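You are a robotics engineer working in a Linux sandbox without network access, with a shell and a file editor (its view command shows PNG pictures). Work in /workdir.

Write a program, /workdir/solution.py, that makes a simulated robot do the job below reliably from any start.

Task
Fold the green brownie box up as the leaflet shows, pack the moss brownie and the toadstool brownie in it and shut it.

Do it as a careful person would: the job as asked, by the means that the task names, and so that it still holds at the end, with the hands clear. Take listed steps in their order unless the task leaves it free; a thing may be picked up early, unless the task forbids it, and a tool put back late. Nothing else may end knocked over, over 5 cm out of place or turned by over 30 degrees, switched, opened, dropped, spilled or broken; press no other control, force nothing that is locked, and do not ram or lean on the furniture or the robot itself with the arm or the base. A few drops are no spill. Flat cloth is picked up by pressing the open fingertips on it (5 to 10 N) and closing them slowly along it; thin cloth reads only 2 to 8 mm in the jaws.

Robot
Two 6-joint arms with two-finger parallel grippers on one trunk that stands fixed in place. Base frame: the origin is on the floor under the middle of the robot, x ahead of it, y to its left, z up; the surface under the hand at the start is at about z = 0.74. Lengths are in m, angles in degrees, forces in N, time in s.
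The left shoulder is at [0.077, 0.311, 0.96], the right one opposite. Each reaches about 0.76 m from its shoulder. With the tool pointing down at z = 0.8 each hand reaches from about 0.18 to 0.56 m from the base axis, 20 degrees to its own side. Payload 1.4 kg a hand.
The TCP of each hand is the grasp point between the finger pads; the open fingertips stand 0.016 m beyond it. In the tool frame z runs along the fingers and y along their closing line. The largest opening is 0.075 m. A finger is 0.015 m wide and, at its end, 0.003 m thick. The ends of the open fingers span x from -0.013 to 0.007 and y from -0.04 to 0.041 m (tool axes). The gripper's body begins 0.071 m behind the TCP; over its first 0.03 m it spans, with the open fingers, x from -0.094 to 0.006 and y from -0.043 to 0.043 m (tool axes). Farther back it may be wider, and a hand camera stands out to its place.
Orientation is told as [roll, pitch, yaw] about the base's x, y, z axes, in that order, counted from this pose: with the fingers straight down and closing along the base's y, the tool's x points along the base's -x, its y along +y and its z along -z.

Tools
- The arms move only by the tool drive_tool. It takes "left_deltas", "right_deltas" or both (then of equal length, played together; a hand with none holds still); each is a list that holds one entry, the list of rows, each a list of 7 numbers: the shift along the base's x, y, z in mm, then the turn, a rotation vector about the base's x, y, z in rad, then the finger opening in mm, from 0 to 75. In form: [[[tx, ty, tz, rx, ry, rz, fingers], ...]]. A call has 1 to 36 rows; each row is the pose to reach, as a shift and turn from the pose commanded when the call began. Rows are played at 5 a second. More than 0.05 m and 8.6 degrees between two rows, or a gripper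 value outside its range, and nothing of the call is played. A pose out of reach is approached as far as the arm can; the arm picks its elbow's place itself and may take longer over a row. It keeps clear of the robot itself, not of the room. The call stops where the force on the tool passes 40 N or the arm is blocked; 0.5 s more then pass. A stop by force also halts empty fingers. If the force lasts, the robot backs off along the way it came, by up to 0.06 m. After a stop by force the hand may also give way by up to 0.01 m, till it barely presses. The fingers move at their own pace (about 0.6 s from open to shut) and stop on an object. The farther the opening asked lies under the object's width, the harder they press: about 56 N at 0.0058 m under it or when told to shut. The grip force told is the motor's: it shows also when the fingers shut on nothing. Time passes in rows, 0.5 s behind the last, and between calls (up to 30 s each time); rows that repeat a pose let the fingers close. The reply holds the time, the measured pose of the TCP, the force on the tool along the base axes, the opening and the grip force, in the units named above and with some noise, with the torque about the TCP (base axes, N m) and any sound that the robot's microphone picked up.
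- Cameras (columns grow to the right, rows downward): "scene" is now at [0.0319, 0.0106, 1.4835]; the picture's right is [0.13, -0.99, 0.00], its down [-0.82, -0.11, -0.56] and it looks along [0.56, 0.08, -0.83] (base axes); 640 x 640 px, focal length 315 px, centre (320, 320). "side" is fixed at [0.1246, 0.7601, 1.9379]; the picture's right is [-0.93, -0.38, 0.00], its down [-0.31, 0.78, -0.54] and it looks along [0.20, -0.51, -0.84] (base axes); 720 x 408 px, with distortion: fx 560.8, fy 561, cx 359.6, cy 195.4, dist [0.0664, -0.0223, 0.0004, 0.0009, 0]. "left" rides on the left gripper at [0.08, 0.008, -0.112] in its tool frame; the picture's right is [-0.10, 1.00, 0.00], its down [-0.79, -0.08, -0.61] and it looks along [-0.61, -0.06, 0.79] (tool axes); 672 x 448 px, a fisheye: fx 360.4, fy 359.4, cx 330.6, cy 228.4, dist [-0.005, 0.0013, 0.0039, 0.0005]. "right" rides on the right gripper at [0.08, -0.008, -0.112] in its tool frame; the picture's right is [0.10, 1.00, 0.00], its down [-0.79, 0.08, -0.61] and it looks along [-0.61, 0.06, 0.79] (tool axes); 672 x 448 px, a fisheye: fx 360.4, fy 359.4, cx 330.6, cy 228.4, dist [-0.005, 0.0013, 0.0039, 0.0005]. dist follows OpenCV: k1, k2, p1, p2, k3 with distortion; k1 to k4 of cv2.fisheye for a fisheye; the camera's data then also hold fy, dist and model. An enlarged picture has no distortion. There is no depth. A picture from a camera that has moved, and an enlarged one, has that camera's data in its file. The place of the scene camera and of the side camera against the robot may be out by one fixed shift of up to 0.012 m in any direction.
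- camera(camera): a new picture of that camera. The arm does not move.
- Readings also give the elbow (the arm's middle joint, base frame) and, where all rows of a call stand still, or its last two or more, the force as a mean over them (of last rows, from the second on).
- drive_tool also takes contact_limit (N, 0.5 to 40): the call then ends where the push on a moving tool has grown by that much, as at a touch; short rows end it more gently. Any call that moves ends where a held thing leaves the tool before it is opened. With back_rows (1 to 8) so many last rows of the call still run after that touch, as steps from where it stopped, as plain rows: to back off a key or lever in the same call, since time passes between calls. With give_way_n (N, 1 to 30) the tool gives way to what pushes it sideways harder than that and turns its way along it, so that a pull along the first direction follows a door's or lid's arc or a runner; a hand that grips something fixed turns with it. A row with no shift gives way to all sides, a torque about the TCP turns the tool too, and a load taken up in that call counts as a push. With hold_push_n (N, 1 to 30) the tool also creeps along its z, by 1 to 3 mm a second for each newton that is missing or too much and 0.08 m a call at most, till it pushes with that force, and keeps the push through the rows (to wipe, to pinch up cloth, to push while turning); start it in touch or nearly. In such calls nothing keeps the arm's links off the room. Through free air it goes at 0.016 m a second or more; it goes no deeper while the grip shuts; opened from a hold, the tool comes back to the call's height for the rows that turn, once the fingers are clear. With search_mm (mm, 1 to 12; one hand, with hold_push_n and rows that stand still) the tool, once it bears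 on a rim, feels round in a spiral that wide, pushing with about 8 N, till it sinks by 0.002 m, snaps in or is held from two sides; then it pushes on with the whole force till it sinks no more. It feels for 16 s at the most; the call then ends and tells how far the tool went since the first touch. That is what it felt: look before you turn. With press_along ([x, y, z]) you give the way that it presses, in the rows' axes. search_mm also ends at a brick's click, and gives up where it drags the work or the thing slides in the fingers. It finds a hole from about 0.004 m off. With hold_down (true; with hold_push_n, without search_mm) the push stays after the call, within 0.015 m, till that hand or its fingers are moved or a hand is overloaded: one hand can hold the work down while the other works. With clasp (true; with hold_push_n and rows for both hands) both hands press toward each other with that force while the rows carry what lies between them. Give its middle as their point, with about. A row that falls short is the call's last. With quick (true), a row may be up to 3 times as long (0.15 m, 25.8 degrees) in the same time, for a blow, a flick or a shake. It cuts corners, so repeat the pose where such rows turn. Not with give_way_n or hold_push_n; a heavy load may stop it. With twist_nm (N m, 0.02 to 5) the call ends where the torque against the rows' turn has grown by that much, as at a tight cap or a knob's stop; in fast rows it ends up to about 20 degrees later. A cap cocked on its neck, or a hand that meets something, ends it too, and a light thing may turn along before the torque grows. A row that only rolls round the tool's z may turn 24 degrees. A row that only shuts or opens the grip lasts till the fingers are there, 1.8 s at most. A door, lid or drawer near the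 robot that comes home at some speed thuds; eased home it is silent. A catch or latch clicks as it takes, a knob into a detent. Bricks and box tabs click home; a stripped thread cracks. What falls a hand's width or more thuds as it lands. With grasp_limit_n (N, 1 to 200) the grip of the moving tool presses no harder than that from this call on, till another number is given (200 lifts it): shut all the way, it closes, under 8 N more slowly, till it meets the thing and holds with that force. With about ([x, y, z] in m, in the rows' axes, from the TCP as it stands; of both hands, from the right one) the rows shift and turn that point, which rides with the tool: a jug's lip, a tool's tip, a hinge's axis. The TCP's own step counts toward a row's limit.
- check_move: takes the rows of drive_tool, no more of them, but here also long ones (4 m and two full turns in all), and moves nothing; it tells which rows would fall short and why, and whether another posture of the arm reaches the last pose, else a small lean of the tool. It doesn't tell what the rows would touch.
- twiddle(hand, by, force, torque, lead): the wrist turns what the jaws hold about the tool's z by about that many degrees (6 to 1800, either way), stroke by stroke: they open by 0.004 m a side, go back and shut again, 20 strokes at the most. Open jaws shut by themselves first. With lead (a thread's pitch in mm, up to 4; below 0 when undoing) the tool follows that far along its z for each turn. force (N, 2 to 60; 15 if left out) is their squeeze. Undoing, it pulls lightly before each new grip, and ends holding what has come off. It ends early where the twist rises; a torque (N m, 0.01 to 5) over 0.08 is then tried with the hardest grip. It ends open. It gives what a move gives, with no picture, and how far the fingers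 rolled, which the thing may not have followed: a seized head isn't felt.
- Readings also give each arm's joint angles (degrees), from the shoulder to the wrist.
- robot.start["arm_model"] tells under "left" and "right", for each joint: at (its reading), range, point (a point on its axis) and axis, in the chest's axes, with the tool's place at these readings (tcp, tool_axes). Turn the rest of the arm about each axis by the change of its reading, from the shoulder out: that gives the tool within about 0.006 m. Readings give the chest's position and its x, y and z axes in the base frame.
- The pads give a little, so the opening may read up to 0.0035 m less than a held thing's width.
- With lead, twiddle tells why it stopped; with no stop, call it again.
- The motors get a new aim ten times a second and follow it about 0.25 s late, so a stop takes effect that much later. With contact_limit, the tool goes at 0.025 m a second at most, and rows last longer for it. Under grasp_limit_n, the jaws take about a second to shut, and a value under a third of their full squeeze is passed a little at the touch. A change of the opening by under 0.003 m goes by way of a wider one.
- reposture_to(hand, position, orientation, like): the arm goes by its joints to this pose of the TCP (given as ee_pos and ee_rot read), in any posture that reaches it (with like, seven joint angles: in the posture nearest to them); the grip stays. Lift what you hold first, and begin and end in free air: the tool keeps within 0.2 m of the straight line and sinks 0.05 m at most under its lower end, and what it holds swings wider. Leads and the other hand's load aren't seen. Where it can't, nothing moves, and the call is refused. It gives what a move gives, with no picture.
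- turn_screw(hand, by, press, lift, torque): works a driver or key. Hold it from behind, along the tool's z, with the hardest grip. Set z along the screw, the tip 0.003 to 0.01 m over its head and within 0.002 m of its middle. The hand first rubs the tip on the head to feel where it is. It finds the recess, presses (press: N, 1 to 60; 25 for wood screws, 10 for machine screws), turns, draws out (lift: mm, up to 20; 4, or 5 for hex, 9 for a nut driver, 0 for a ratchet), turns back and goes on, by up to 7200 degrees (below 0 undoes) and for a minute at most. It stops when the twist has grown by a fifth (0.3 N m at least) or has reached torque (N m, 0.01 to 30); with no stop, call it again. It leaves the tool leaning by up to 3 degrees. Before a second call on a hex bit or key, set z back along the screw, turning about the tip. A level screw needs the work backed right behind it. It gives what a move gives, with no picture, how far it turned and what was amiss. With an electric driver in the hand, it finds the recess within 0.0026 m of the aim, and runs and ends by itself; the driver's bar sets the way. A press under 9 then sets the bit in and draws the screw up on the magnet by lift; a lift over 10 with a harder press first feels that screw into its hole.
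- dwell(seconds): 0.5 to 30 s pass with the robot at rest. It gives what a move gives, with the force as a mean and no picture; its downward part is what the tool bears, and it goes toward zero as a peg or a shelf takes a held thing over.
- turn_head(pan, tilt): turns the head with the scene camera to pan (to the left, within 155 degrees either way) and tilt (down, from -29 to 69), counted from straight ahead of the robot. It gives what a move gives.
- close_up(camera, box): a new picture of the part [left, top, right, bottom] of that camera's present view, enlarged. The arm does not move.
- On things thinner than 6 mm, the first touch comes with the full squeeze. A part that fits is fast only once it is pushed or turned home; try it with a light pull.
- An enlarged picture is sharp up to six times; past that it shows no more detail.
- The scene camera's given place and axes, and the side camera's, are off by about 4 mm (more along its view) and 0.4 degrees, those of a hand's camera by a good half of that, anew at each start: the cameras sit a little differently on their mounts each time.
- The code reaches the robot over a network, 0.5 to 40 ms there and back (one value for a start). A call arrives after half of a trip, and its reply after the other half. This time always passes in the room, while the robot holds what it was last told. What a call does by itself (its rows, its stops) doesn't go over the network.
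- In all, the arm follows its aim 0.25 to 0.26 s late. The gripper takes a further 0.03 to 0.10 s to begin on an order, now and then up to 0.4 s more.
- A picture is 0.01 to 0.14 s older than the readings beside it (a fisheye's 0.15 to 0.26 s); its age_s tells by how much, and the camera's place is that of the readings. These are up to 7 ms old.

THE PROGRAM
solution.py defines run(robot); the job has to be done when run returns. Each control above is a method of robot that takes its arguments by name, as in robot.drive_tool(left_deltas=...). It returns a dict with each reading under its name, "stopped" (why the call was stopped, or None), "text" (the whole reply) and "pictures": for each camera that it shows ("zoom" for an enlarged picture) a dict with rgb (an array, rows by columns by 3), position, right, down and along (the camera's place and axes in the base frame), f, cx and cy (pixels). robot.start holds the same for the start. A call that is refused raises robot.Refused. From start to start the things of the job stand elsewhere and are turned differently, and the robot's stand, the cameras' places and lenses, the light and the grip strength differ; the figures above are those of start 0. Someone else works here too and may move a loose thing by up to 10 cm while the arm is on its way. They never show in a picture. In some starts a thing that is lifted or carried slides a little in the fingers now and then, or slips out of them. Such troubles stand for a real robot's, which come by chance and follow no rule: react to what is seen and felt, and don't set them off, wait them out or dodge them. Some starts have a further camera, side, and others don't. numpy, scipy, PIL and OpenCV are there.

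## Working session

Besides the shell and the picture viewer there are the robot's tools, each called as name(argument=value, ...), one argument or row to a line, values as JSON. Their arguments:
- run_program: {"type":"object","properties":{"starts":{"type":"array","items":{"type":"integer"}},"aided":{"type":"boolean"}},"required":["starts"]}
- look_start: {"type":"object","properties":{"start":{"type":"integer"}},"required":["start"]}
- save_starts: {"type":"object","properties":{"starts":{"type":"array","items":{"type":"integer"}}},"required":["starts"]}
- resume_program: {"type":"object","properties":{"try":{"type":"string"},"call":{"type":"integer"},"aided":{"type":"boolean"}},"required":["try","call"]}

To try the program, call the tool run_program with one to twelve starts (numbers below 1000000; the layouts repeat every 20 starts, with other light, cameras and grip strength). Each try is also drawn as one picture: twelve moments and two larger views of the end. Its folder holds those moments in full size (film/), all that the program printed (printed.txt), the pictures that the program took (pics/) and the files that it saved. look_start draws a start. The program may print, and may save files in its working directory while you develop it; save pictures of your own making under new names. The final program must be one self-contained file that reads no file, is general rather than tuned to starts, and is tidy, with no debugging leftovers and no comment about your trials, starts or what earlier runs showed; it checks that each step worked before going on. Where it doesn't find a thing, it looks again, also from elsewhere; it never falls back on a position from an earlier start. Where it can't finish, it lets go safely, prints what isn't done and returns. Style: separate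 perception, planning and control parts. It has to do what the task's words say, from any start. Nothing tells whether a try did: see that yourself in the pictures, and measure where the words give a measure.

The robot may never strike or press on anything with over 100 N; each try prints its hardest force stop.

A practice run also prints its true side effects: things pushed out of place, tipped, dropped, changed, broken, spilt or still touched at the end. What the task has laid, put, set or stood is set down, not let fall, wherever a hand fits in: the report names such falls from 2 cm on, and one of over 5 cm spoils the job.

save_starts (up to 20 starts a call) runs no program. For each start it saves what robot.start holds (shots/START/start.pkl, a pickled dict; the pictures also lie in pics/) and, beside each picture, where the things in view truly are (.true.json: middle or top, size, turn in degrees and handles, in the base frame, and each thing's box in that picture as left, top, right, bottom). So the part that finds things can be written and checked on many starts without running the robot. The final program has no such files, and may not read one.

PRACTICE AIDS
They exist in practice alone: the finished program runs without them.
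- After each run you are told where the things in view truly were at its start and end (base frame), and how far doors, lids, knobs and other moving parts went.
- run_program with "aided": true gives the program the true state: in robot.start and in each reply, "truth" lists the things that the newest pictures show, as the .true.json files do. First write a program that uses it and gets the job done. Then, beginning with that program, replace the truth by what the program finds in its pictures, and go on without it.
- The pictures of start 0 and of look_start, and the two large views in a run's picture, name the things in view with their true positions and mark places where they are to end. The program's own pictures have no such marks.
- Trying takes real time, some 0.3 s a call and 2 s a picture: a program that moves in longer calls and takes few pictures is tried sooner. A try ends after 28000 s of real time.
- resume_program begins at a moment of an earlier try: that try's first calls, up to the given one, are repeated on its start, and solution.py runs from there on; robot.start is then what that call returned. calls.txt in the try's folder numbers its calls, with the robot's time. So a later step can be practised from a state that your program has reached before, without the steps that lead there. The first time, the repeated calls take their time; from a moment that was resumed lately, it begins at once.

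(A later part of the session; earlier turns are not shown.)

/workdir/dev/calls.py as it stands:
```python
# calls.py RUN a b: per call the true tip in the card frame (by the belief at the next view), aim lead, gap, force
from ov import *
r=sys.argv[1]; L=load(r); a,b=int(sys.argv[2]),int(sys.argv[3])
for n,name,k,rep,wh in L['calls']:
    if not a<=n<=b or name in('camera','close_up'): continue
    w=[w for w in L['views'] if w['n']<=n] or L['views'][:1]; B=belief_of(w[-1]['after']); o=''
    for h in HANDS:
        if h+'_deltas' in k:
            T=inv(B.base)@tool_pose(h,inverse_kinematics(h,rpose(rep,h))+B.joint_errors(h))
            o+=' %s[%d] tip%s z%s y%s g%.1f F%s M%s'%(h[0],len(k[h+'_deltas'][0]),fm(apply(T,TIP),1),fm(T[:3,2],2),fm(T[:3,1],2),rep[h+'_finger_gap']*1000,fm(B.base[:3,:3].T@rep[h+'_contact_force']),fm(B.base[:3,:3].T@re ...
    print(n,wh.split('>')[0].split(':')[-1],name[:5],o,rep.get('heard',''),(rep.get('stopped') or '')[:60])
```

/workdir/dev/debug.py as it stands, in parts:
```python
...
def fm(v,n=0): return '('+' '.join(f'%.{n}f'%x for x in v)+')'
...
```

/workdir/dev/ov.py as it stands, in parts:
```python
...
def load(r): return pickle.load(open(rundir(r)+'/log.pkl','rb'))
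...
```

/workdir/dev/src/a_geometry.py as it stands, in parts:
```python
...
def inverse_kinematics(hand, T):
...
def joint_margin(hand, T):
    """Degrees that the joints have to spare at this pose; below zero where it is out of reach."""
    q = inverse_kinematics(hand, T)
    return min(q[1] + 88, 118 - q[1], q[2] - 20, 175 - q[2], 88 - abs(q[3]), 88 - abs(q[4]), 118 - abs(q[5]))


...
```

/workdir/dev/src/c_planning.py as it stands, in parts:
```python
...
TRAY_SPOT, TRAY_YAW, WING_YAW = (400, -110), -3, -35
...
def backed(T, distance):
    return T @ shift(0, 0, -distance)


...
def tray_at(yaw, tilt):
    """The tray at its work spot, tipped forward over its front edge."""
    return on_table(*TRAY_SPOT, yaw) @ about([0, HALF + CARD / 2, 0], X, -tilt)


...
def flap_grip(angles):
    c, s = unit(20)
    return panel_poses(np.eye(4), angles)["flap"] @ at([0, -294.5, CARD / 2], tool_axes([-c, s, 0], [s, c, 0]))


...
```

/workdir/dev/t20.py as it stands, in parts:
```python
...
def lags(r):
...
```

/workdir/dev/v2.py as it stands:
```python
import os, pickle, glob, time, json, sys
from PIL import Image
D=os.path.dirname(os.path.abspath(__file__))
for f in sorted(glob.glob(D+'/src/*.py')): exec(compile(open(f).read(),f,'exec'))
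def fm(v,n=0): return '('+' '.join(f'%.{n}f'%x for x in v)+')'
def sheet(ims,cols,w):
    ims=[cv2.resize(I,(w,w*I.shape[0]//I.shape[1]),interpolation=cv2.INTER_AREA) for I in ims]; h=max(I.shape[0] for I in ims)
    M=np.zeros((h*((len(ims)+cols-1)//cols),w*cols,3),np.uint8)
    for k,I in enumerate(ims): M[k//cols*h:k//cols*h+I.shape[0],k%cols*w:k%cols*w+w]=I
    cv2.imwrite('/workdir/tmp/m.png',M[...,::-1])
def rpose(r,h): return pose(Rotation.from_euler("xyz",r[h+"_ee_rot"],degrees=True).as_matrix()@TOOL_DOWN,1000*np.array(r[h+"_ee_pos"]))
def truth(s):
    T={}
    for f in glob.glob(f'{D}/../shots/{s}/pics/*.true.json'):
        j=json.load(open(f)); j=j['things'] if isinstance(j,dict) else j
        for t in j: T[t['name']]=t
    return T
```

```bash
cd /workdir/dev; python3 calls.py 054_start105 56 70 | cut -c1-200; echo; python3 calls.py 054_start105 77 91 | cut -c1-200; echo;  python3 calls.py 054_start105 102 110 | cut -c1-200; grep -h -A0 'stopped' ../runs/054_start105/log.txt | head -3; python3 - <<'E'
from t20 import *
O=lags('054_start105')
for o in O:
    if o[1]=='right' and o[6] and (56<o[0]<74 or 84<o[0]<110): print(o[0],fm(o[2]),fm(o[3],1),fm(o[4],1),o[5] or '')
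E
```

```text
56 1361 drive  r[22] tip(-53.8 -68.9 1.8) z(-0.03 -0.03 -1.00) y(-0.01 1.00 -0.03) g74.7 F(-1 0 10) M(0.22 0.07 0.08)  
57 1361 dwell   
59 1361 drive  r[2] tip(-54.8 -68.6 0.4) z(-0.03 -0.00 -1.00) y(-0.02 1.00 -0.00) g74.6 F(3 -0 20) M(0.33 -0.01 -0.06)  
60 1361 drive  r[2] tip(-54.7 -68.8 0.5) z(-0.03 -0.00 -1.00) y(-0.01 1.00 -0.00) g74.6 F(2 -1 18) M(0.18 0.00 0.13)  
61 1361 drive  r[2] tip(-54.7 -68.6 0.5) z(-0.02 -0.00 -1.00) y(-0.01 1.00 -0.00) g74.6 F(3 1 17) M(0.02 0.06 0.15)  
62 1361 drive  r[4] tip(-54.7 -68.8 -0.1) z(-0.02 -0.00 -1.00) y(-0.01 1.00 -0.00) g74.6 F(-2 -1 24) M(-0.03 -0.00 0.15)  
63 1361 drive  r[9] tip(-57.4 -68.2 -3.3) z(-0.05 -0.01 -1.00) y(-0.02 1.00 -0.01) g74.6 F(-2 -1 33) M(0.50 -0.27 0.08)  
64 1361 drive  r[6] tip(-55.8 -67.2 1.5) z(-0.09 -0.01 -1.00) y(-0.02 1.00 -0.01) g74.7 F(-1 -2 6) M(0.22 -0.11 -0.05)  stopped in row 4 (right hand): the force on the tool passed 
65 1320 drive  r[5] tip(-56.3 -67.3 2.0) z(-0.09 -0.01 -1.00) y(-0.02 1.00 -0.01) g74.8 F(-2 -1 6) M(0.18 -0.12 0.00)  
66 1320 drive  r[3] tip(-56.4 -67.4 2.2) z(-0.09 -0.01 -1.00) y(-0.02 1.00 -0.01) g74.8 F(-4 -2 5) M(0.17 -0.11 -0.02)  
67 1320 drive  r[3] tip(-45.2 -66.6 59.6) z(-0.07 -0.00 -1.00) y(-0.02 1.00 -0.00) g74.8 F(1 0 -2) M(0.01 -0.10 -0.06)  
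68 1320 drive  l[5] tip(-218.1 615.6 174.6) z(-0.01 -0.02 -1.00) y(-0.13 0.99 -0.02) g75.0 F(-0 1 -1) M(0.00 -0.01 0.02)  
69 1320 drive  l[3] tip(-218.1 615.6 174.6) z(-0.01 -0.02 -1.00) y(-0.13 0.99 -0.02) g75.0 F(-1 0 -0) M(-0.01 0.05 -0.03)  
70 1320 drive  l[3] tip(-218.4 616.0 231.5) z(-0.01 -0.01 -1.00) y(-0.13 0.99 -0.01) g75.0 F(-1 -1 -3) M(0.08 -0.05 0.12)  

77 1361 drive  r[11] tip(-60.0 -71.6 25.6) z(-0.02 -0.00 -1.00) y(-0.01 1.00 -0.00) g74.8 F(1 0 3) M(-0.04 0.10 0.07)  
78 1361 dwell   
80 1361 drive  r[2] tip(-59.8 -72.7 8.0) z(-0.02 -0.01 -1.00) y(-0.00 1.00 -0.01) g74.8 F(0 -1 2) M(-0.07 0.06 0.07)  
81 1361 drive  r[2] tip(-57.8 -71.8 7.5) z(-0.01 -0.00 -1.00) y(0.00 1.00 -0.00) g74.8 F(5 0 -2) M(-0.06 0.04 0.07)  
82 1361 drive  r[2] tip(-57.0 -72.3 9.2) z(-0.01 -0.00 -1.00) y(-0.00 1.00 -0.00) g74.8 F(-1 0 -4) M(-0.05 -0.10 -0.05)  
83 1361 drive  r[4] tip(-59.0 -72.1 2.0) z(-0.01 -0.00 -1.00) y(-0.00 1.00 -0.00) g74.7 F(0 -1 8) M(0.14 0.07 0.01)  
84 1361 drive  r[9] tip(-59.5 -72.6 0.8) z(-0.01 -0.00 -1.00) y(-0.00 1.00 -0.00) g74.7 F(1 -1 20) M(0.27 0.04 0.06)  
85 1361 drive  r[5] tip(-73.7 -82.5 0.8) z(0.05 0.00 -1.00) y(-0.10 1.00 -0.00) g74.2 F(5 7 17) M(-0.57 -0.18 -0.10)  
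86 1361 drive  r[3] tip(-78.9 -85.2 0.6) z(0.08 0.01 -1.00) y(-0.12 0.99 -0.00) g74.5 F(9 7 18) M(-0.51 -0.08 0.03)  
87 1361 drive  r[4] tip(-82.0 -86.8 0.7) z(0.10 0.01 -0.99) y(-0.12 0.99 -0.00) g74.5 F(9 5 15) M(-0.20 -0.08 0.13)  
88 1361 drive  r[4] tip(-82.1 -86.7 0.5) z(0.10 0.01 -0.99) y(-0.12 0.99 -0.00) g74.5 F(9 4 19) M(-0.23 -0.04 0.20)  
89 1361 drive  r[4] tip(-76.0 -84.3 2.1) z(0.12 0.02 -0.99) y(-0.12 0.99 0.00) g74.5 F(-0 1 6) M(-0.16 -0.05 -0.05)  stopped in row 3 (right hand): the force on the tool passed 
90 1320 drive  r[5] tip(-75.5 -84.1 2.3) z(0.13 0.02 -0.99) y(-0.12 0.99 0.00) g74.5 F(-0 0 6) M(-0.16 -0.08 0.02)  
91 1320 drive  r[3] tip(-75.5 -84.1 2.3) z(0.13 0.02 -0.99) y(-0.12 0.99 0.00) g74.6 F(-1 1 6) M(-0.13 -0.08 0.00)  

102 1362 drive  r[17] tip(92.1 -24.0 26.9) z(-0.07 -0.02 -1.00) y(-1.00 -0.00 0.07) g74.8 F(0 0 3) M(-0.03 0.08 -0.08)  
103 1362 dwell   
105 1365 drive  r[2] tip(87.7 -25.7 6.8) z(-0.10 -0.02 -0.99) y(-1.00 -0.01 0.10) g74.8 F(-9 -2 2) M(-0.11 0.07 -0.05)  
106 1365 drive  r[2] tip(89.3 -26.2 5.6) z(-0.10 -0.02 -0.99) y(-0.99 -0.01 0.10) g74.8 F(-10 -2 3) M(-0.05 -0.06 -0.02)  
107 1365 drive  r[2] tip(89.4 -26.3 5.3) z(-0.10 -0.02 -0.99) y(-0.99 -0.01 0.10) g74.8 F(-9 -2 3) M(-0.05 -0.13 -0.07)  
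108 1366 drive  r[11] tip(84.5 -26.8 -3.8) z(-0.13 -0.02 -0.99) y(-0.99 -0.01 0.13) g74.2 F(2 2 29) M(0.13 -1.14 0.20)  
109 1372 drive  r[1] tip(84.3 -26.9 -4.3) z(-0.12 -0.02 -0.99) y(-0.99 -0.01 0.12) g74.2 F(1 2 30) M(0.11 -1.14 0.14)  
110 1372 drive  r[1] tip(84.4 -26.7 -4.7) z(-0.11 -0.02 -0.99) y(-0.99 -0.01 0.11) g74.4 F(1 2 30) M(0.14 -1.10 0.07)  
64 88s   stopped stopped in row 4 (right hand): the force on the tool passed its limit at 41 N (the readings are from after the stop); the commanded pose is now the me
64 88s !! <run_path>.Stumble: stopped in row 4 (right hand): the force on the tool passed its limit at 41 N (the readings are from after the stop); the commanded pose is now the measured one ['loosen_side:1361', 'drag_blank:1352', 'slide:1091']
--
59 (4 33 118 31 0 -14) (-1.2 -4.5 3.4 -0.5 0.5 0.6) (0.2 4.7 2.9 -0.6 -2.5 0.3) 
60 (4 33 118 31 0 -14) (-1.2 -5.2 3.7 -0.5 0.4 -0.5) (0.1 4.1 2.3 -1.1 -1.3 -0.9) 
61 (4 33 119 30 0 -14) (-1.3 -5.2 3.3 -0.0 0.4 -0.6) (-0.2 4.2 2.9 -0.0 -1.5 -0.6) 
62 (4 33 118 30 0 -14) (-1.3 -3.5 3.9 -2.5 0.3 -0.7) (-0.1 4.9 1.6 -4.0 -1.1 -1.1) 
63 (4 35 117 32 0 -14) (-1.0 -1.3 5.1 -3.9 -0.5 -0.7) (0.2 7.0 2.6 -4.5 -3.6 -1.1) 
64 (4 36 114 36 1 -14) (0.0 0.0 0.0 0.0 0.0 0.0) (0.5 1.1 0.0 -1.4 0.3 -0.4) stopped in row 4 (right hand): the force on the tool passed its limit at 41 N (the readings are from after the stop); the commanded pose is now the measured one
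65 (4 36 114 36 1 -14) (0.0 -0.0 0.1 -0.3 -0.0 -0.0) (0.2 1.0 -0.1 -1.7 -0.5 -0.4) 
66 (4 36 114 36 1 -14) (0.0 0.0 0.1 -0.3 -0.0 -0.0) (0.1 0.6 -0.8 -2.8 -0.5 -0.4) 
67 (3 28 109 47 1 -13) (0.3 -2.1 -0.8 1.3 -0.1 -0.1) (-0.0 -0.2 0.1 0.8 -0.1 0.4) 
71 (-31 5 110 66 -1 27) (-0.2 -1.4 -0.3 -0.0 0.6 1.1) (-0.2 0.4 1.7 3.0 -0.7 -0.0) 
85 (3 26 129 21 -0 -8) (-1.1 2.0 3.9 4.4 -1.9 2.4) (-1.2 4.6 4.2 2.6 -2.9 2.2) 
86 (3 24 132 19 -0 -6) (-1.2 1.6 4.6 7.0 -1.3 1.1) (-1.2 5.1 5.5 4.5 -2.9 1.3) 
87 (2 23 135 17 -0 -7) (-1.0 1.7 4.4 8.3 -1.1 -0.2) (-0.8 4.5 5.1 4.7 -2.5 0.3) 
88 (2 23 135 16 -0 -7) (0.0 0.0 0.0 0.0 0.0 0.0) (-0.7 5.2 5.5 4.4 -2.0 -0.3) row 1 (row 1: the arm would meet the robot's body; short by 0.006 m and 1.0 degrees)
89 (3 22 135 16 -0 -7) (0.0 0.0 0.0 0.0 0.0 0.0) (-0.2 1.2 0.6 -0.3 -0.0 0.4) stopped in row 3 (right hand): the force on the tool passed its limit at 51 N (the readings are from after the stop); the commanded pose is now the measured one
90 (3 22 135 16 -0 -7) (-0.0 0.0 0.0 0.0 0.0 0.0) (-0.1 1.2 0.7 -0.0 0.3 -0.1) 
91 (3 22 135 16 -0 -7) (-0.0 0.0 0.0 0.0 0.0 0.0) (-0.3 1.1 0.5 -0.3 -0.5 0.2) 
92 (3 9 133 30 -0 -7) (-0.1 -0.5 -1.7 0.2 0.0 -0.0) (-0.0 -0.3 -0.4 -0.1 -0.4 0.0) 
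96 (-32 6 108 66 -1 28) (0.8 0.7 -2.2 0.6 1.5 0.4) (0.2 -0.7 -2.1 -3.2 -0.3 1.2) 
102 (13 49 80 54 0 70) (-0.7 2.8 -3.8 2.0 2.3 1.4) (0.1 0.9 0.5 -0.2 0.8 0.4) 
105 (13 52 80 53 0 71) (-1.1 3.1 -6.2 2.6 2.6 1.6) (0.1 -0.9 -2.3 -5.1 -0.0 2.5) 
106 (13 53 80 53 1 71) (-1.2 3.2 -5.9 3.3 2.5 1.5) (0.1 -0.7 -2.6 -5.9 -0.0 2.8) 
107 (13 53 80 53 1 71) (-1.3 3.3 -5.9 3.5 2.5 1.5) (0.1 -0.3 -2.1 -5.0 0.2 2.7) 
108 (13 54 79 54 1 71) (-1.4 9.8 0.7 -0.6 6.9 1.8) (-0.9 10.5 5.8 1.0 5.9 -0.6) 
109 (13 54 81 52 1 71) (-1.3 9.8 0.5 -0.4 6.8 1.7) (-0.7 10.8 5.8 0.8 6.3 -0.3) 
```

```bash
cd /workdir/dev; python3 - <<'E'
from ov import *
import os
for d in sorted(glob.glob('../runs/05[34]_*')):
    r=os.path.basename(d); L=load(r); prev=0
    for n,name,k,rep,wh in L['calls']:
        c=[(a[:5],v) for a,v in rep.items() if 'out of reach' in a]
        if c: print(r[:3],r[9:],n,wh[:42],'rows',[len(v[0]) for a,v in k.items() if 'deltas' in a],'dt%.1f'%(rep['clock']-prev),str(c)[:150])
        prev=rep.get('clock',prev)
E
```

```text
053 102 365 pack:1632>carry:1659 rows [4] dt0.8 [('left ', "row 1 (row 1: the arm would meet the robot's body; short by 0.009 m and 0.0 degrees)")]
053 102 389 pack:1632>carry:1659 rows [4] dt0.7 [('left ', "row 1 (row 1: the arm would meet the robot's body; short by 0.007 m and 0.0 degrees)")]
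053 102 419 pack:1632>carry:1659 rows [4] dt0.8 [('left ', "row 1 (row 1: the arm would meet the robot's body; short by 0.006 m and 0.0 degrees)")]
053 102 445 pack:1632>carry:1659 rows [4] dt0.7 [('left ', "row 1 (row 1: the arm would meet the robot's body; short by 0.01 m and 0.0 degrees)")]
053 102 469 pack:1632>carry:1659 rows [4] dt0.8 [('left ', "row 1 (row 1: the arm would meet the robot's body; short by 0.008 m and 3.0 degrees)")]
053 102 501 pack:1632>carry:1659 rows [4] dt0.7 [('left ', "row 1 (row 1: the arm would meet the robot's body; short by 0.007 m and 0.0 degrees)")]
053 102 524 pack:1632>carry:1658 rows [2] dt0.9 [('left ', "row 1 (row 1: the arm would meet the robot's body; short by 0.004 m and 1.0 degrees)")]
053 107 16 loosen_side:1325>drag_blank:1313>pin:1248 rows [4] dt1.2 [('right', "row 3 (row 3: the arm would meet the robot's body; short by 0.005 m and 0.0 degrees)")]
053 107 36 loosen_side:1325>drag_blank:1313>pin:1248 rows [4] dt1.1 [('right', "row 3 (row 3: the arm would meet the robot's body; short by 0.004 m and 1.0 degrees)")]
053 107 56 loosen_side:1325>drag_blank:1313>pin:1248 rows [4] dt0.9 [('right', "row 2 (row 2: the arm would meet the robot's body; short by 0.004 m and 0.0 degrees)")]
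053 107 76 loosen_side:1325>drag_blank:1313>pin:1248 rows [4] dt1.1 [('right', "row 3 (row 3: the arm would meet the robot's body; short by 0.005 m and 1.0 degrees)")]
053 107 95 loosen_side:1325>drag_blank:1313>pin:1248 rows [4] dt1.1 [('right', "row 3 (row 3: the arm would meet the robot's body; short by 0.007 m and 0.0 degrees)")]
053 107 114 loosen_side:1325>drag_blank:1313>pin:1248 rows [4] dt0.9 [('right', "row 2 (row 2: the arm would meet the robot's body; short by 0.003 m and 0.0 degrees)")]
053 107 152 loosen_side:1325>drag_blank:1313>pin:1248 rows [4] dt1.1 [('right', "row 3 (row 3: the arm would meet the robot's body; short by 0.006 m and 0.0 degrees)")]
053 111 376 pack:1632>carry:1665 rows [20] dt4.1 [('left ', "row 18 (row 18: the arm can't take that pose from this posture; short by 0.012 m and 3.0 degrees)")]
053 114 341 pack:1632>carry:1659 rows [4] dt0.9 [('left ', "row 2 (row 2: the arm would meet the robot's body; short by 0.005 m and 0.0 degrees)")]
053 114 367 pack:1632>carry:1659 rows [4] dt0.9 [('left ', "row 2 (row 2: the arm would meet the robot's body; short by 0.005 m and 0.0 degrees)")]
053 114 393 pack:1632>carry:1659 rows [4] dt1.0 [('left ', "row 2 (row 2: the arm would meet the robot's body; short by 0.01 m and 3.0 degrees)")]
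053 117 173 fold_ear:1401 rows [25] dt0.7 [('right', 'row 1 (row 1: joint 6 at its end (1 is at the shoulder); short by 0.016 m and 1.0 degrees)')]
053 118 185 fold_ear:1406 rows [2] dt1.4 [('right', "row 1 (row 1: the arm can't take that pose from this posture; short by 0.0 m and 3.0 degrees)")]
054 105 50 loosen_side:1377 rows [3] dt1.8 [('right', "row 1 (row 1: the arm can't take that pose from this posture; short by 0.0 m and 4.0 degrees)")]
054 105 88 loosen_side:1361>drag_blank:1352 rows [4] dt0.7 [('right', "row 1 (row 1: the arm would meet the robot's body; short by 0.006 m and 1.0 degrees)")]
054 105 89 loosen_side:1361>drag_blank:1352 rows [4] dt1.1 [('right', "row 2 (row 2: the arm would meet the robot's body; short by 0.016 m and 3.0 degrees)")]
054 117 330 pack:1666>carry:1692 rows [2] dt0.9 [('left ', "row 1 (row 1: the arm can't take that pose from this posture; short by 0.011 m and 1.0 degrees)")]
054 118 191 fold_ear:1444 rows [2] dt1.3 [('right', "row 1 (row 1: the arm can't take that pose from this posture; short by 0.0 m and 3.0 degrees)")]
054 118 295 fold_wing:1637>leave_lid_part:1593 rows [2] dt1.3 [('right', "row 1 (row 1: the arm can't take that pose from this posture; short by 0.0 m and 3.0 degrees)")]
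054 119 279 fold_flap:1647>take_lid_part:1586 rows [14] dt3.9 [('right', 'row 13 (row 13: joint 4 at its end (1 is at the shoulder); short by 0.009 m and 2.0 degrees)')]
054 119 304 fold_flap:1647>take_lid_part:1586 rows [11] dt3.3 [('right', 'row 10 (row 10: joint 4 at its end (1 is at the shoulder); short by 0.015 m and 7.0 degrees)')]
054 119 329 fold_flap:1647>take_lid_part:1586 rows [12] dt3.4 [('right', 'row 10 (row 10: joint 4 at its end (1 is at the shoulder); short by 0.012 m and 7.0 degrees)')]
054 119 354 fold_flap:1647>take_lid_part:1586 rows [12] dt3.3 [('right', 'row 10 (row 10: joint 4 at its end (1 is at the shoulder); short by 0.013 m and 7.0 degrees)')]
054 119 379 fold_flap:1647>take_lid_part:1586 rows [12] dt3.2 [('right', 'row 9 (row 9: joint 4 at its end (1 is at the shoulder); short by 0.004 m and 2.0 degrees)')]
054 119 380 fold_flap:1647>take_lid_part:1586 rows [4] dt0.8 [('right', 'row 1 (row 1: joint 4 at its end (1 is at the shoulder); short by 0.005 m and 2.0 degrees)')]
054 119 381 fold_flap:1647>take_lid_part:1586 rows [3] dt0.7 [('right', 'row 1 (row 1: joint 4 at its end (1 is at the shoulder); short by 0.011 m and 6.0 degrees)')]
054 119 406 fold_flap:1647>take_lid_part:1586 rows [12] dt3.3 [('right', 'row 9 (row 9: joint 4 at its end (1 is at the shoulder); short by 0.006 m and 4.0 degrees)')]
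054 119 407 fold_flap:1647>take_lid_part:1586 rows [4] dt0.7 [('right', 'row 1 (row 1: joint 4 at its end (1 is at the shoulder); short by 0.006 m and 3.0 degrees)')]
054 119 408 fold_flap:1647>take_lid_part:1586 rows [3] dt1.0 [('right', 'row 1 (row 1: joint 4 at its end (1 is at the shoulder); short by 0.014 m and 7.0 degrees)')]
054 119 433 fold_flap:1647>take_lid_part:1586 rows [12] dt3.1 [('right', 'row 9 (row 9: joint 4 at its end (1 is at the shoulder); short by 0.011 m and 6.0 degrees)')]
054 119 458 fold_flap:1647>take_lid_part:1586 rows [12] dt3.1 [('right', 'row 9 (row 9: joint 4 at its end (1 is at the shoulder); short by 0.009 m and 6.0 degrees)')]
054 134 47 loosen_side:1377 rows [3] dt1.4 [('right', "row 1 (row 1: the arm can't take that pose from this posture; short by 0.0 m and 4.0 degrees)")]
054 134 85 loosen_side:1361>drag_blank:1355>rise:1276 rows [8] dt0.7 [('right', "row 1 (row 1: the arm would meet the robot's body; short by 0.009 m and 2.0 degrees)")]
054 134 92 recover:1320>clear_off:1315>park:1294 rows [11] dt0.7 [('right', "row 1 (row 1: the arm would meet the robot's body; short by 0.018 m and 3.0 degrees)")]
054 134 98 loosen_side:1361>drag_blank:1349>pin:1282> rows [14] dt1.7 [('right', "row 1 (row 1: the arm would meet the robot's body; short by 0.02 m and 0.0 degrees)")]
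```

```bash
cd /workdir/dev; grep -E '==|=>|!!|heard|stopped| NO |OTHER|jaws|#' ../runs/054_start119/log.txt | sed -n '/fold the far wing/,$p' | head -48 | cut -c1-200
```

```text
227 410s == fold the far wing up
229 415s   jaws left 35.9->8.9 (0,25)
231 416s  #231 L ok 201*0.89 (393 -117)-3 mv1 err(10 -5 0)-0.4 t0/0 
236 424s  #235 S ok 417*0.96 (412 -95)-34 mv4 err(9 -6 2)-0.9 t45/45 B=-2~1
236 424s  #236 L ok 185*0.83 (413 -96)-34 mv2 err(10 -7 0)-0.9 t45/45 
239 427s  #239 R ok 65*0.72 (413 -96)-34 mv0 err(10 -7 1)+0.1 t45/45 
243 432s   jaws right 50.0->1.8 (0,200)
249 466s   jaws right 1.8->29.8 (30,None)
253 469s  #252 S ok 396*0.97 (401 -107)-35 mv1 err(10 -5 1)-0.6 t14/14 f=-7~1/-8
253 469s  #253 R ok 240*0.93 (402 -108)-35 mv0 err(11 -5 1)-0.7 t14/14 
254 471s =>  F=90 T=82 I=101 B=41 f=-7 ns=90 nfe=90 nbe=91 fs=90 fw=93 ffe=90 fbe=89
254 471s == fold the near wing up
259 477s  #258 S ok 370*0.97 (403 -106)-34 mv1 err(10 -5 1)-0.4 t19/19 
259 477s  #259 L ok 202*0.94 (403 -106)-34 mv0 err(10 -5 0)-0.4 t19/19 
262 479s  #262 R ok 116*0.68 (403 -106)-34 mv0 err(11 -5 -1)-0.4 t19/19 
265 484s   jaws right 49.8->1.8 (0,200)
269 507s   jaws right 1.8->29.8 (30,None)
273 509s  #272 S ok 346*0.97 (404 -106)-35 mv1 err(11 -5 -0)-0.7 t19/19 nw=95~1/93
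273 509s  #273 R ok 244*0.86 (403 -105)-35 mv1 err(10 -5 1)-0.8 t19/19 
274 512s =>  F=90 T=80 I=101 B=41 f=-9 ns=89 nw=94 nfe=90 nbe=91 fs=90 fw=93 ffe=90 fbe=89
274 512s == fold the flap up
278 516s  #277 S ok 216*0.94 (408 -107)-3 mv1 err(11 -5 0)-0.7 t0/0 B=38~1/38
278 516s  #278 L ok 197*0.91 (408 -107)-3 mv0 err(11 -5 1)-0.8 t0/0 
279 520s !! <run_path>.Stumble: row 13 (row 13: joint 4 at its end (1 is at the shoulder); short by 0.009 m and 2.0 degrees) ['fold_flap:1647', 'take_lid_part:1586', 'swing:1079']
281 523s   jaws right 59.8->74.8 (75,None)
285 528s   jaws left 8.9->25.0 (25,None)
292 538s  #290 S ok 503*0.96 (407 -107)-2 mv1 err(10 -5 1)-0.2 t0/0 
292 538s  #291 L ok 125*0.93 (407 -108)-2 mv1 err(10 -6 1)-0.2 t0/0 
292 538s  #292 R ok 371*0.94 (406 -108)-2 mv0 err(9 -6 1)-0.2 t0/0 
292 538s =>  F=90 T=82 I=105 B=37 f=-8 ns=89 nw=94 nfe=90 nbe=90 fs=90 fw=93 ffe=90 fbe=89
292 538s == fold the flap up
295 547s  #295 L ok 325*0.93 (407 -108)-2 mv1 err(10 -6 0)-0.2 t0/0 
297 551s   jaws left 36.2->8.8 (0,25)
299 552s  #299 L ok 198*0.94 (408 -108)-2 mv1 err(11 -6 0)-0.3 t0/0 
303 555s  #302 S ok 358*0.97 (406 -109)-3 mv3 err(10 -7 -0)-0.6 t1/0 
303 555s  #303 L ok 197*0.95 (406 -109)-3 mv1 err(10 -7 -0)-0.7 t1/0 
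304 558s !! <run_path>.Stumble: row 10 (row 10: joint 4 at its end (1 is at the shoulder); short by 0.015 m and 7.0 degrees) ['fold_flap:1647', 'take_lid_part:1586', 'swing:1079']
306 561s   jaws right 59.8->74.8 (75,None)
310 566s   jaws left 8.8->24.8 (25,None)
317 575s  #315 S ok 501*0.97 (406 -109)-3 mv1 err(10 -6 1)-0.7 t0/0 
317 575s  #316 L ok 121*0.94 (406 -109)-3 mv0 err(10 -6 1)-0.7 t0/0 
317 575s  #317 R ok 373*0.94 (405 -109)-3 mv0 err(9 -6 1)-0.7 t0/0 
317 575s =>  F=90 T=83 I=104 B=37 f=-9 ns=89 nw=94 nfe=90 nbe=91 fs=90 fw=93 ffe=90 fbe=89
317 575s == fold the flap up
320 585s  #320 L ok 308*0.93 (406 -109)-3 mv1 err(10 -6 0)-0.7 t0/0 
322 589s   jaws left 35.6->8.8 (0,25)
324 590s  #324 L ok 224*0.91 (407 -110)-2 mv2 err(11 -6 0)-0.5 t0/0 
328 592s  #327 S ok 361*0.96 (406 -111)-3 mv2 err(10 -7 -0)-0.7 t1/0 
```

```bash
cd /workdir/dev; python3 - <<'E'
from v2 import *
for wall,flap in ((37,-9),(40,0),(33,-12),(45,0)):
  for tilt in (0,5,10,15,20,25):
    B=tray_at(TRAY_YAW,tilt); g=lambda w,l,f:B@flap_grip({'back wall':w,'lid':l,'flap':f})
    Ts=[backed(g(wall,0,flap),70),g(wall,0,flap),g(wall,0,30),g(wall,0,56),backed(g(wall,0,56),85),g(wall+4,-4,100)]
    print(wall,flap,tilt,' '.join('%4.0f[q4 %.0f]'%(joint_margin('right',T),inverse_kinematics('right',T)[3]) for T in Ts))
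E
for r in 102 107 109 111 117 118 121 126 120 134; do grep -A8 '== fold the flap up' ../runs/054_start$r/log.txt | grep -m1 ' S ok' | cut -c1-120;  grep -B1 -m1 '== fold the flap up' ../runs/054_start$r/log.txt | head -1; done; cat dry.py | head -60
```

```text
37 -9 0   -1[q4 89]   22[q4 66]   46[q4 42]   50[q4 38]   32[q4 56]   38[q4 44]
37 -9 5    3[q4 85]   26[q4 62]   43[q4 45]   44[q4 44]   26[q4 62]   33[q4 55]
37 -9 10    6[q4 82]   28[q4 60]   38[q4 50]   38[q4 50]   19[q4 69]   20[q4 68]
37 -9 15    8[q4 80]   29[q4 59]   34[q4 54]   31[q4 57]   11[q4 77]    6[q4 82]
37 -9 20    9[q4 79]   29[q4 59]   29[q4 59]   23[q4 65]    2[q4 86]  -10[q4 98]
37 -9 25    9[q4 79]   29[q4 59]   23[q4 65]   14[q4 74]  -10[q4 98]  -26[q4 114]
40 0 0   12[q4 76]   33[q4 55]   46[q4 42]   49[q4 39]   30[q4 58]   35[q4 49]
40 0 5   13[q4 75]   34[q4 54]   42[q4 46]   42[q4 46]   24[q4 64]   27[q4 61]
40 0 10   14[q4 74]   34[q4 54]   37[q4 51]   35[q4 53]   16[q4 72]   14[q4 74]
40 0 15   14[q4 74]   32[q4 56]   32[q4 56]   28[q4 60]    7[q4 81]   -1[q4 89]
40 0 20   13[q4 75]   30[q4 58]   27[q4 61]   19[q4 69]   -3[q4 91]  -17[q4 105]
40 0 25   11[q4 77]   28[q4 60]   21[q4 67]   10[q4 78]  -15[q4 103]  -34[q4 122]
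33 -12 0  -10[q4 98]   11[q4 77]   47[q4 41]   53[q4 35]   34[q4 54]   42[q4 39]
33 -12 5   -5[q4 93]   18[q4 70]   43[q4 45]   47[q4 41]   29[q4 59]   37[q4 49]
33 -12 10   -1[q4 89]   22[q4 66]   40[q4 48]   41[q4 47]   22[q4 66]   28[q4 60]
33 -12 15    2[q4 86]   25[q4 63]   35[q4 53]   34[q4 54]   15[q4 73]   15[q4 73]
33 -12 20    5[q4 83]   27[q4 61]   31[q4 57]   27[q4 61]    7[q4 81]    0[q4 88]
33 -12 25    7[q4 81]   28[q4 60]   25[q4 63]   18[q4 70]   -4[q4 92]  -16[q4 104]
45 0 0   16[q4 72]   37[q4 51]   45[q4 43]   45[q4 43]   27[q4 61]   30[q4 58]
45 0 5   16[q4 72]   36[q4 52]   40[q4 48]   38[q4 50]   19[q4 69]   17[q4 71]
45 0 10   16[q4 72]   35[q4 53]   35[q4 53]   31[q4 57]   11[q4 77]    2[q4 86]
45 0 15   15[q4 73]   32[q4 56]   30[q4 58]   23[q4 65]    1[q4 87]  -14[q4 102]
45 0 20   13[q4 75]   30[q4 58]   24[q4 64]   13[q4 75]  -10[q4 98]  -30[q4 118]
45 0 25   10[q4 78]   26[q4 62]   17[q4 71]    3[q4 85]  -25[q4 113]  -47[q4 135]
287 521s  #286 S ok 200*0.92 (408 -103)-3 mv2 err(4 5 -1)+0.7 t0/0 
283 517s =>  F=90 T=78 I=98 B=40 f=-7 ns=92 nw=94 nfe=90 nbe=90 fs=91 fw=93 ffe=90 fbe=90
315 562s  #314 S ok 220*0.91 (408 -106)-3 mv2 err(-2 2 1)+0.6 t0/0 B=37~1/37
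311 558s =>  F=90 T=80 I=98 B=40 f=-6 ns=91 nw=95 nfe=90 nbe=90 fs=91 fw=92 ffe=90 fbe=89
357 610s  #356 S ok 182*0.91 (412 -105)-4 mv1 err(-14 -9 -1)-0.5 t0/0 B=39~1/39
353 606s =>  F=90 T=81 I=98 B=41 f=-8 ns=90 nw=94 nfe=90 nbe=90 fs=91 fw=92 ffe=90 fbe=89
304 539s  #303 S ok 185*0.92 (410 -102)-3 mv1 err(-10 -4 -1)-0.9 t0/1 
300 535s =>  F=90 T=79 I=98 B=39 ns=91 nw=94 nfe=90 nbe=87 fs=91 fw=93 ffe=90 fbe=89
300 545s  #299 S ok 216*0.94 (408 -102)-4 mv1 err(-15 -6 -1)-0.7 t0/0 B=38~1/38
296 541s =>  F=90 T=78 I=98 B=40 f=-10 ns=91 nw=94 nfe=90 nbe=91 fs=91 fw=93 ffe=90 fbe=89
305 540s  #304 S ok 206*0.93 (408 -101)-3 mv1 err(-0 -1 -1)-0.4 t0/0 B=39~1/38
301 536s =>  F=90 T=84 I=102 B=41 f=-9 ns=90 nw=95 nfe=90 nbe=90 fs=90 fw=92 ffe=90 fbe=89
324 570s  #323 S ok 209*0.93 (408 -101)-4 mv2 err(-7 3 -1)+0.4 t0/0 
320 566s =>  F=90 T=78 I=98 B=38 ns=91 nw=94 nfe=90 nbe=90 fs=91 fw=92 ffe=90 fbe=90
286 521s  #285 S ok 213*0.92 (408 -108)-3 mv1 err(-11 -6 0)-1.1 t0/0 
282 517s =>  F=90 T=81 I=99 B=38 ns=91 nw=95 nfe=90 nbe=90 fs=91 fw=92 ffe=90 fbe=90
308 552s  #307 S ok 192*0.93 (405 -106)-3 mv1 err(1 -2 -1)-1.1 t0/0 B=38~1/38
304 548s =>  F=90 T=79 I=98 B=40 ns=91 nw=95 nfe=90 nbe=90 fs=91 fw=91 ffe=90 fbe=89
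374 626s  #373 S ok 204*0.93 (406 -102)-3 mv2 err(-4 2 0)+0.9 t0/0 B=38~1/38
370 622s =>  F=90 T=77 I=98 B=39 f=-8 ns=92 nw=95 nfe=90 nbe=90 fs=91 fw=92 ffe=90 fbe=89
# kinematic dry run: perfect arm, belief follows expectations; reports margins, hand gaps, platform and card clearance per stage
import off
from v2 import *
class Fake:
    class Refused(Exception): pass
    def __init__(s,st):
        r=pickle.load(open(f'{D}/../shots/{st}/start.pkl','rb')); s.T={h:rpose(r,h) for h in HANDS}; s.g={h:75 for h in HANDS}; s.t=0; s.start=s.rep(); s.rows=[]; s.shut=2
    def rep(s):
        r={'stopped':None}
        for h in HANDS:
            r[h+'_ee_pos']=s.T[h][:3,3]/1000; r[h+'_ee_rot']=Rotation.from_matrix(s.T[h][:3,:3]@TOOL_DOWN).as_euler('xyz',degrees=True); r[h+'_finger_gap']=s.g[h]/1000; r[h+'_contact_force']=[0,0,-1]; r[h+'_grip_force']=5; r[h+'_moment']=[0,0,0]
        return r
    def dwell(s,seconds): s.t+=seconds; return s.rep()
    def drive_tool(s,**k):
        A=dict(s.T); ds={h:k[h+'_deltas'][0] for h in HANDS if h+'_deltas' in k}
        for i in range(len(next(iter(ds.values())))):
            for h,d in ds.items():
                s.T[h]=pose(Rotation.from_rotvec(d[i][3:6]).as_matrix()@A[h][:3,:3],A[h][:3,3]+d[i][:3]); s.g[h]=d[i][6] or WID.get(stage[0][:4],2)*(h=='left' or stage[0][:4] not in WID)+2*(h=='right' and stage[0][:4] in WID)
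            f=sys._getframe(); ls=[]
            while f:
                if f.f_code.co_filename.endswith('e_job.py'): ls.append(f.f_lineno)
                f=f.f_back
            s.rows.append((dict(s.T),dict(s.g),list(ds),ls[-1],job.belief.base,job.belief.angles)); s.t+=.2
        s.t+=.5; return {**s.rep(),'heard':'click'*(k.get('grasp_limit_n')==8)}
WID={'clic':9,'wing':9,'flap':9,'pack':45}; stage=['']
Arms.STIFFNESS=Arms.STIFFNESS*1e4; Arms.DEAD_BAND=Arms.DEAD_BAND*0
st=int(sys.argv[1]); T=truth(st); robot=Fake(st); job=Job(robot); t=T['green brownie box']; placed=set()
def brown(n):
    if n in placed: return job.belief.base@pose(p=BERTHS[n][:3,3])
    return pose(turn(Z,T[n]['yaw']),np.array(T[n]['centre'])*1000-[0,0,10])
job.eyes.find_card=lambda:job.belief.put(on_table(*np.array(t['centre'][:2])*1000,t['yaw']-180),1,1)
job.eyes.look=lambda *c,**k:robot.dwell(1.5); job.eyes.find_brownie=brown; job.eyes.view=lambda c:None; job.eyes.measure_brownie=lambda v,n,near,r:near
c0=job.carry; job.carry=lambda n,b:(c0(n,b),placed.add(n))
only=sys.argv[2].split(',') if len(sys.argv)>2 else ['']
for name,done,step,cr in job.stages():
    stage[0]='wing' if 'wing' in name else 'flap' if 'flap' in name else name; robot.rows=[]
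    for i in range(2):
        if not done(): step()
    if any(o in name for o in only):
        R=robot.rows[::2]; w=lambda f:'%.0f@%d'%min((f(r),r[3]) for r in R)
        def cg(r,ign):
            if r[4] is None: return 99
            return min([99]+[v for h in r[2] for k,v in off.box_gaps(r[0][h],r[1][h],r[4],r[5],skip=40).items() if k in ign])
        print(f'{name:28s} t{robot.t:4.0f} done={done()} joint',w(lambda r:min(joint_margin(h,r[0][h]) for h in r[2])),'hands',w(lambda r:off.hands_gap(r[0]['left'],r[1]['left'],r[0]['right'],r[1]['right'])),'body',w(lambda r:min(off.body_gap(h,r[0][h]) for h in r[2])),'card',w(lambda r:cg(r,PANELS)),'table',w(lambda r:cg(r,['table'])))
    if name.startswith(only[-1]) and only[-1]: break
```

```bash
cd /workdir/dev; python3 - <<'E'
from t20 import *
for r,n0,h in (('054_start117',330,'left'),('053_start111',376,'left'),('054_start118',191,'right'),('054_start118',295,'right'),('054_start105',50,'right')):
    L=load(r); print(r)
    for o in lags(r):
        if o[1]==h and o[6] and n0-6<o[0]<=n0+3:
            c=[c for c in L['calls'] if c[0]==o[0]][0]; d=c[2][h+'_deltas'][0]
            print(' ',o[0],o[7][-10:],fm(o[2]),'lag',fm(o[3],1),'felt',fm(o[4],1),'d',fm(d[-1][:3]),fm(np.degrees(d[-1][3:6]),1),'g%.0f'%d[-1][6],(o[5] or '')[-40:])
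E
grep -n "range" -r ../shots/0/pics/000_scene.json | head -1; python3 -c "
import pickle;s=pickle.load(open('../shots/0/start.pkl','rb'));print([(j['range']) for j in s['arm_model']['left']['joints']] if 'joints' in s['arm_model']['left'] else str(s['arm_model']['left'])[:900])"
```

```text
054_start117
  327 carry:1683 (-25 77 20 75 -23 -67) lag (0.5 -2.4 5.8 -3.8 -0.8 -0.2) felt (-0.2 -0.7 -1.2 -4.1 -0.9 -2.1) d (275 -385 -139) (-19.0 -19.9 -95.4) g72 
  330 carry:1692 (-25 80 14 77 -23 -67) lag (0.0 0.0 0.0 0.0 0.0 0.0) felt (0.1 0.7 0.0 -1.5 0.1 -1.0) d (12 3 -14) (-0.7 -1.1 0.4) g72 sture; short by 0.011 m and 1.0 degrees)
053_start111
  371 carry:1658 (-21 48 78 33 6 16) lag (0.1 1.3 -0.7 1.7 0.6 -0.8) felt (0.4 1.0 0.5 -0.0 0.6 -0.5) d (-2 10 -20) (-1.2 0.9 -2.5) g72 
  372 carry:1658 (-21 49 78 33 6 16) lag (-0.5 1.2 -2.2 3.4 2.1 -0.4) felt (-0.3 -1.0 -2.6 -5.4 -0.5 0.7) d (1 -3 4) (1.9 -0.4 -0.5) g72 
  373 carry:1658 (-21 49 77 34 6 16) lag (-0.4 1.2 -1.9 3.0 2.0 0.9) felt (-0.4 -1.1 -2.7 -5.6 -0.8 1.5) d (1 -1 1) (-0.5 -0.1 1.5) g72 
  374 carry:1659 (-21 51 79 31 6 16) lag (-0.4 1.0 -0.2 0.8 2.0 0.9) felt (-0.0 0.4 -0.3 -1.4 0.2 0.5) d (-4 2 -29) (0.1 0.2 0.0) g72 
  375 grasp:1254 (-21 51 79 31 7 16) lag (-0.4 1.1 -0.3 1.0 1.8 0.8) felt (-0.2 1.7 0.8 -0.3 -0.5 0.7) d (0 0 0) (0.0 0.0 0.0) g0 
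  376 carry:1665 (-47 71 16 74 -8 -42) lag (0.0 0.0 0.0 0.0 0.0 0.0) felt (-0.3 0.5 -0.1 -1.8 -1.1 -0.9) d (-78 -244 92) (4.7 -2.0 -90.7) g0 sture; short by 0.012 m and 3.0 degrees)
054_start118
  186 d_ear:1436 (1 39 95 44 2 96) lag (-0.5 1.0 0.4 -0.6 -0.9 0.9) felt (-0.4 0.6 0.4 -0.0 -1.2 0.4) d (3 -2 -37) (-0.1 -0.3 0.2) g44 
  187 grasp:1290 (0 39 96 46 -0 96) lag (-0.2 1.2 0.3 -3.1 1.0 0.4) felt (-0.7 1.7 0.5 -1.3 -0.2 0.2) d (0 0 0) (0.0 0.0 0.0) g0 
  188 d_ear:1439 (-2 39 93 51 3 -65) lag (0.1 -0.8 1.1 -2.8 0.1 -1.8) felt (0.5 1.2 2.0 3.3 -0.8 1.0) d (-30 75 16) (0.3 5.7 -166.0) g0 
  190 d_ear:1442 (-1 38 96 48 2 -5) lag (0.4 -0.7 1.0 -2.4 -1.1 1.3) felt (-0.0 1.4 2.5 3.9 -0.6 0.6) d (-29 -35 -3) (-1.2 -3.8 64.6) g0 
  191 d_ear:1444 (-1 38 96 48 2 -5) lag (0.0 0.0 0.0 0.0 0.0 0.0) felt (0.0 -0.2 -0.5 -0.9 0.1 -0.1) d (0 0 0) (0.0 0.0 0.0) g24 posture; short by 0.0 m and 3.0 degrees)
  192 d_ear:1444 (-1 38 96 47 2 -5) lag (0.4 -0.8 1.0 -1.5 -0.6 1.0) felt (0.2 -0.7 -1.4 -2.5 -0.0 0.3) d (6 -2 -1) (-1.3 -2.4 1.7) g24 
  193 d_ear:1445 (-1 35 89 57 2 -5) lag (0.4 -2.5 1.0 0.3 0.9 0.8) felt (0.2 -1.1 -1.0 -0.4 1.0 0.1) d (3 5 58) (1.7 0.0 -0.0) g24 
054_start118
  290 _part:1589 (60 -45 149 47 -9 84) lag (-0.8 0.3 0.5 -0.7 1.4 1.2) felt (-0.4 0.2 0.4 -0.2 -1.6 0.6) d (15 10 -31) (0.0 -0.2 -0.2) g50 
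  291 grasp:1290 (60 -44 149 46 -9 85) lag (-0.6 -0.0 0.4 -0.4 1.2 0.9) felt (-0.1 0.4 0.8 0.3 0.2 0.1) d (0 0 0) (0.0 0.0 0.0) g0 
  292 >lead:1607 (0 -4 119 55 28 -15) lag (-0.5 0.5 0.6 -1.5 1.0 -2.9) felt (-0.5 0.4 0.4 -0.2 -1.7 -1.0) d (88 -43 16) (44.2 70.1 -139.1) g0 
  294 >lead:1607 (27 -11 118 54 12 21) lag (0.6 -1.0 0.6 -1.2 -1.2 1.6) felt (0.5 0.6 1.7 2.7 1.1 0.5) d (-21 44 13) (-21.4 -30.4 59.4) g0 
  295 _part:1593 (27 -11 118 55 12 21) lag (0.0 0.0 0.0 0.0 0.0 0.0) felt (0.0 0.0 0.2 0.3 0.1 -0.1) d (0 0 0) (0.0 0.0 0.0) g30 posture; short by 0.0 m and 3.0 degrees)
  296 _part:1593 (27 -11 118 54 12 22) lag (0.7 -1.1 0.6 -1.1 -1.0 0.5) felt (-0.0 -0.2 0.1 0.5 -0.7 0.4) d (4 -1 2) (-0.7 -2.6 1.6) g30 
  297 _part:1594 (24 -14 108 67 13 25) lag (-0.1 -0.7 -0.8 1.2 1.1 0.5) felt (-0.4 -0.5 -0.8 -0.4 -1.8 1.1) d (-13 -18 55) (1.4 1.7 0.0) g30 
054_start105
  45 _side:1372 (27 23 137 20 -1 53) lag (-0.5 3.8 1.5 -2.0 1.8 0.5) felt (-0.2 3.1 1.2 -2.6 0.2 1.2) d (0 -0 -0) (0.1 0.6 -0.0) g75 
  46 _side:1372 (27 23 136 20 -1 53) lag (-0.6 3.8 1.2 -1.6 2.0 0.6) felt (-0.3 3.2 1.0 -3.0 0.5 1.2) d (0 -0 -0) (0.1 0.6 -0.0) g75 
  47 _side:1372 (27 23 136 20 -1 53) lag (-0.9 3.8 1.2 -1.4 2.4 0.9) felt (-0.7 3.9 1.1 -1.9 2.5 1.5) d (0 -0 -0) (0.1 0.6 -0.0) g75 
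  48 _side:1373 (27 23 136 20 -1 53) lag (-0.8 3.6 1.4 -1.5 2.5 0.6) felt (-1.0 3.5 1.0 -1.7 1.3 1.6) d (0 0 0) (0.0 0.0 0.0) g51 
  49 _side:1375 (17 47 98 67 13 66) lag (-0.3 3.7 0.3 -5.1 1.2 3.3) felt (-0.2 2.8 0.2 -4.8 -0.3 4.2) d (34 5 8) (6.4 29.6 2.5) g51 
  50 _side:1377 (17 47 98 69 13 66) lag (0.0 0.0 0.0 0.0 0.0 0.0) felt (0.2 -0.3 -0.8 -1.6 0.9 0.6) d (0 0 0) (0.0 0.0 0.0) g75 posture; short by 0.0 m and 4.0 degrees)
  51 _side:1377 (17 51 93 73 13 66) lag (-0.4 -0.2 5.3 -11.1 1.0 3.6) felt (-0.0 6.4 2.1 -7.1 0.7 3.5) d (10 4 -37) (3.8 -2.7 2.2) g75 
  52 >rise:1276 (17 48 90 77 13 66) lag (-0.1 -6.6 0.5 6.5 0.0 0.3) felt (-0.2 -0.1 0.6 2.0 -1.0 -0.3) d (-0 -0 102) (-4.2 4.2 -2.0) g75 
{'at': [-31.75, 6.09, 0.0, 98.03, 75.82, 90.49, -31.1], 'range': [[-148.0, 173.0], [-88.0, 118.0], [0.0, 0.0], [2.0, 175.0], [-88.0, 88.0], [2.0, 178.0], [-118.0, 118.0]], 'point': [[0.06, 0.3, -0.0409], [0.077, 0.3105, 0.0], [0.077, 0.3105, 0.0], [0.1008, 0.3252, 0.2625], [0.3153, 0.458, 0.2609], [0.349, 0.4788, 0.187], [0.3152, 0.4583, 0.1516]], 'axis': [[0.0, 0.0, -1.0], [-0.5262, 0.8504, 0.0], [0.0, 0.0, 0.0], [-0.5262, 0.8504, 0.0], [-0.5262, 0.8504, 0.0], [0.8504, 0.5262, 0.001], [0.0036, -0.0078, 1.0]], 'slides': [False, False, False, False, False, False, False], 'tcp': [0.2708, 0.4588, 0.0208], 'tool_axes': [[-0.9999, -0.0113, 0.0035], [-0.0113, 0.9999, 0.0078], [-0.0036, 0.0078, -1.0]]}
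```

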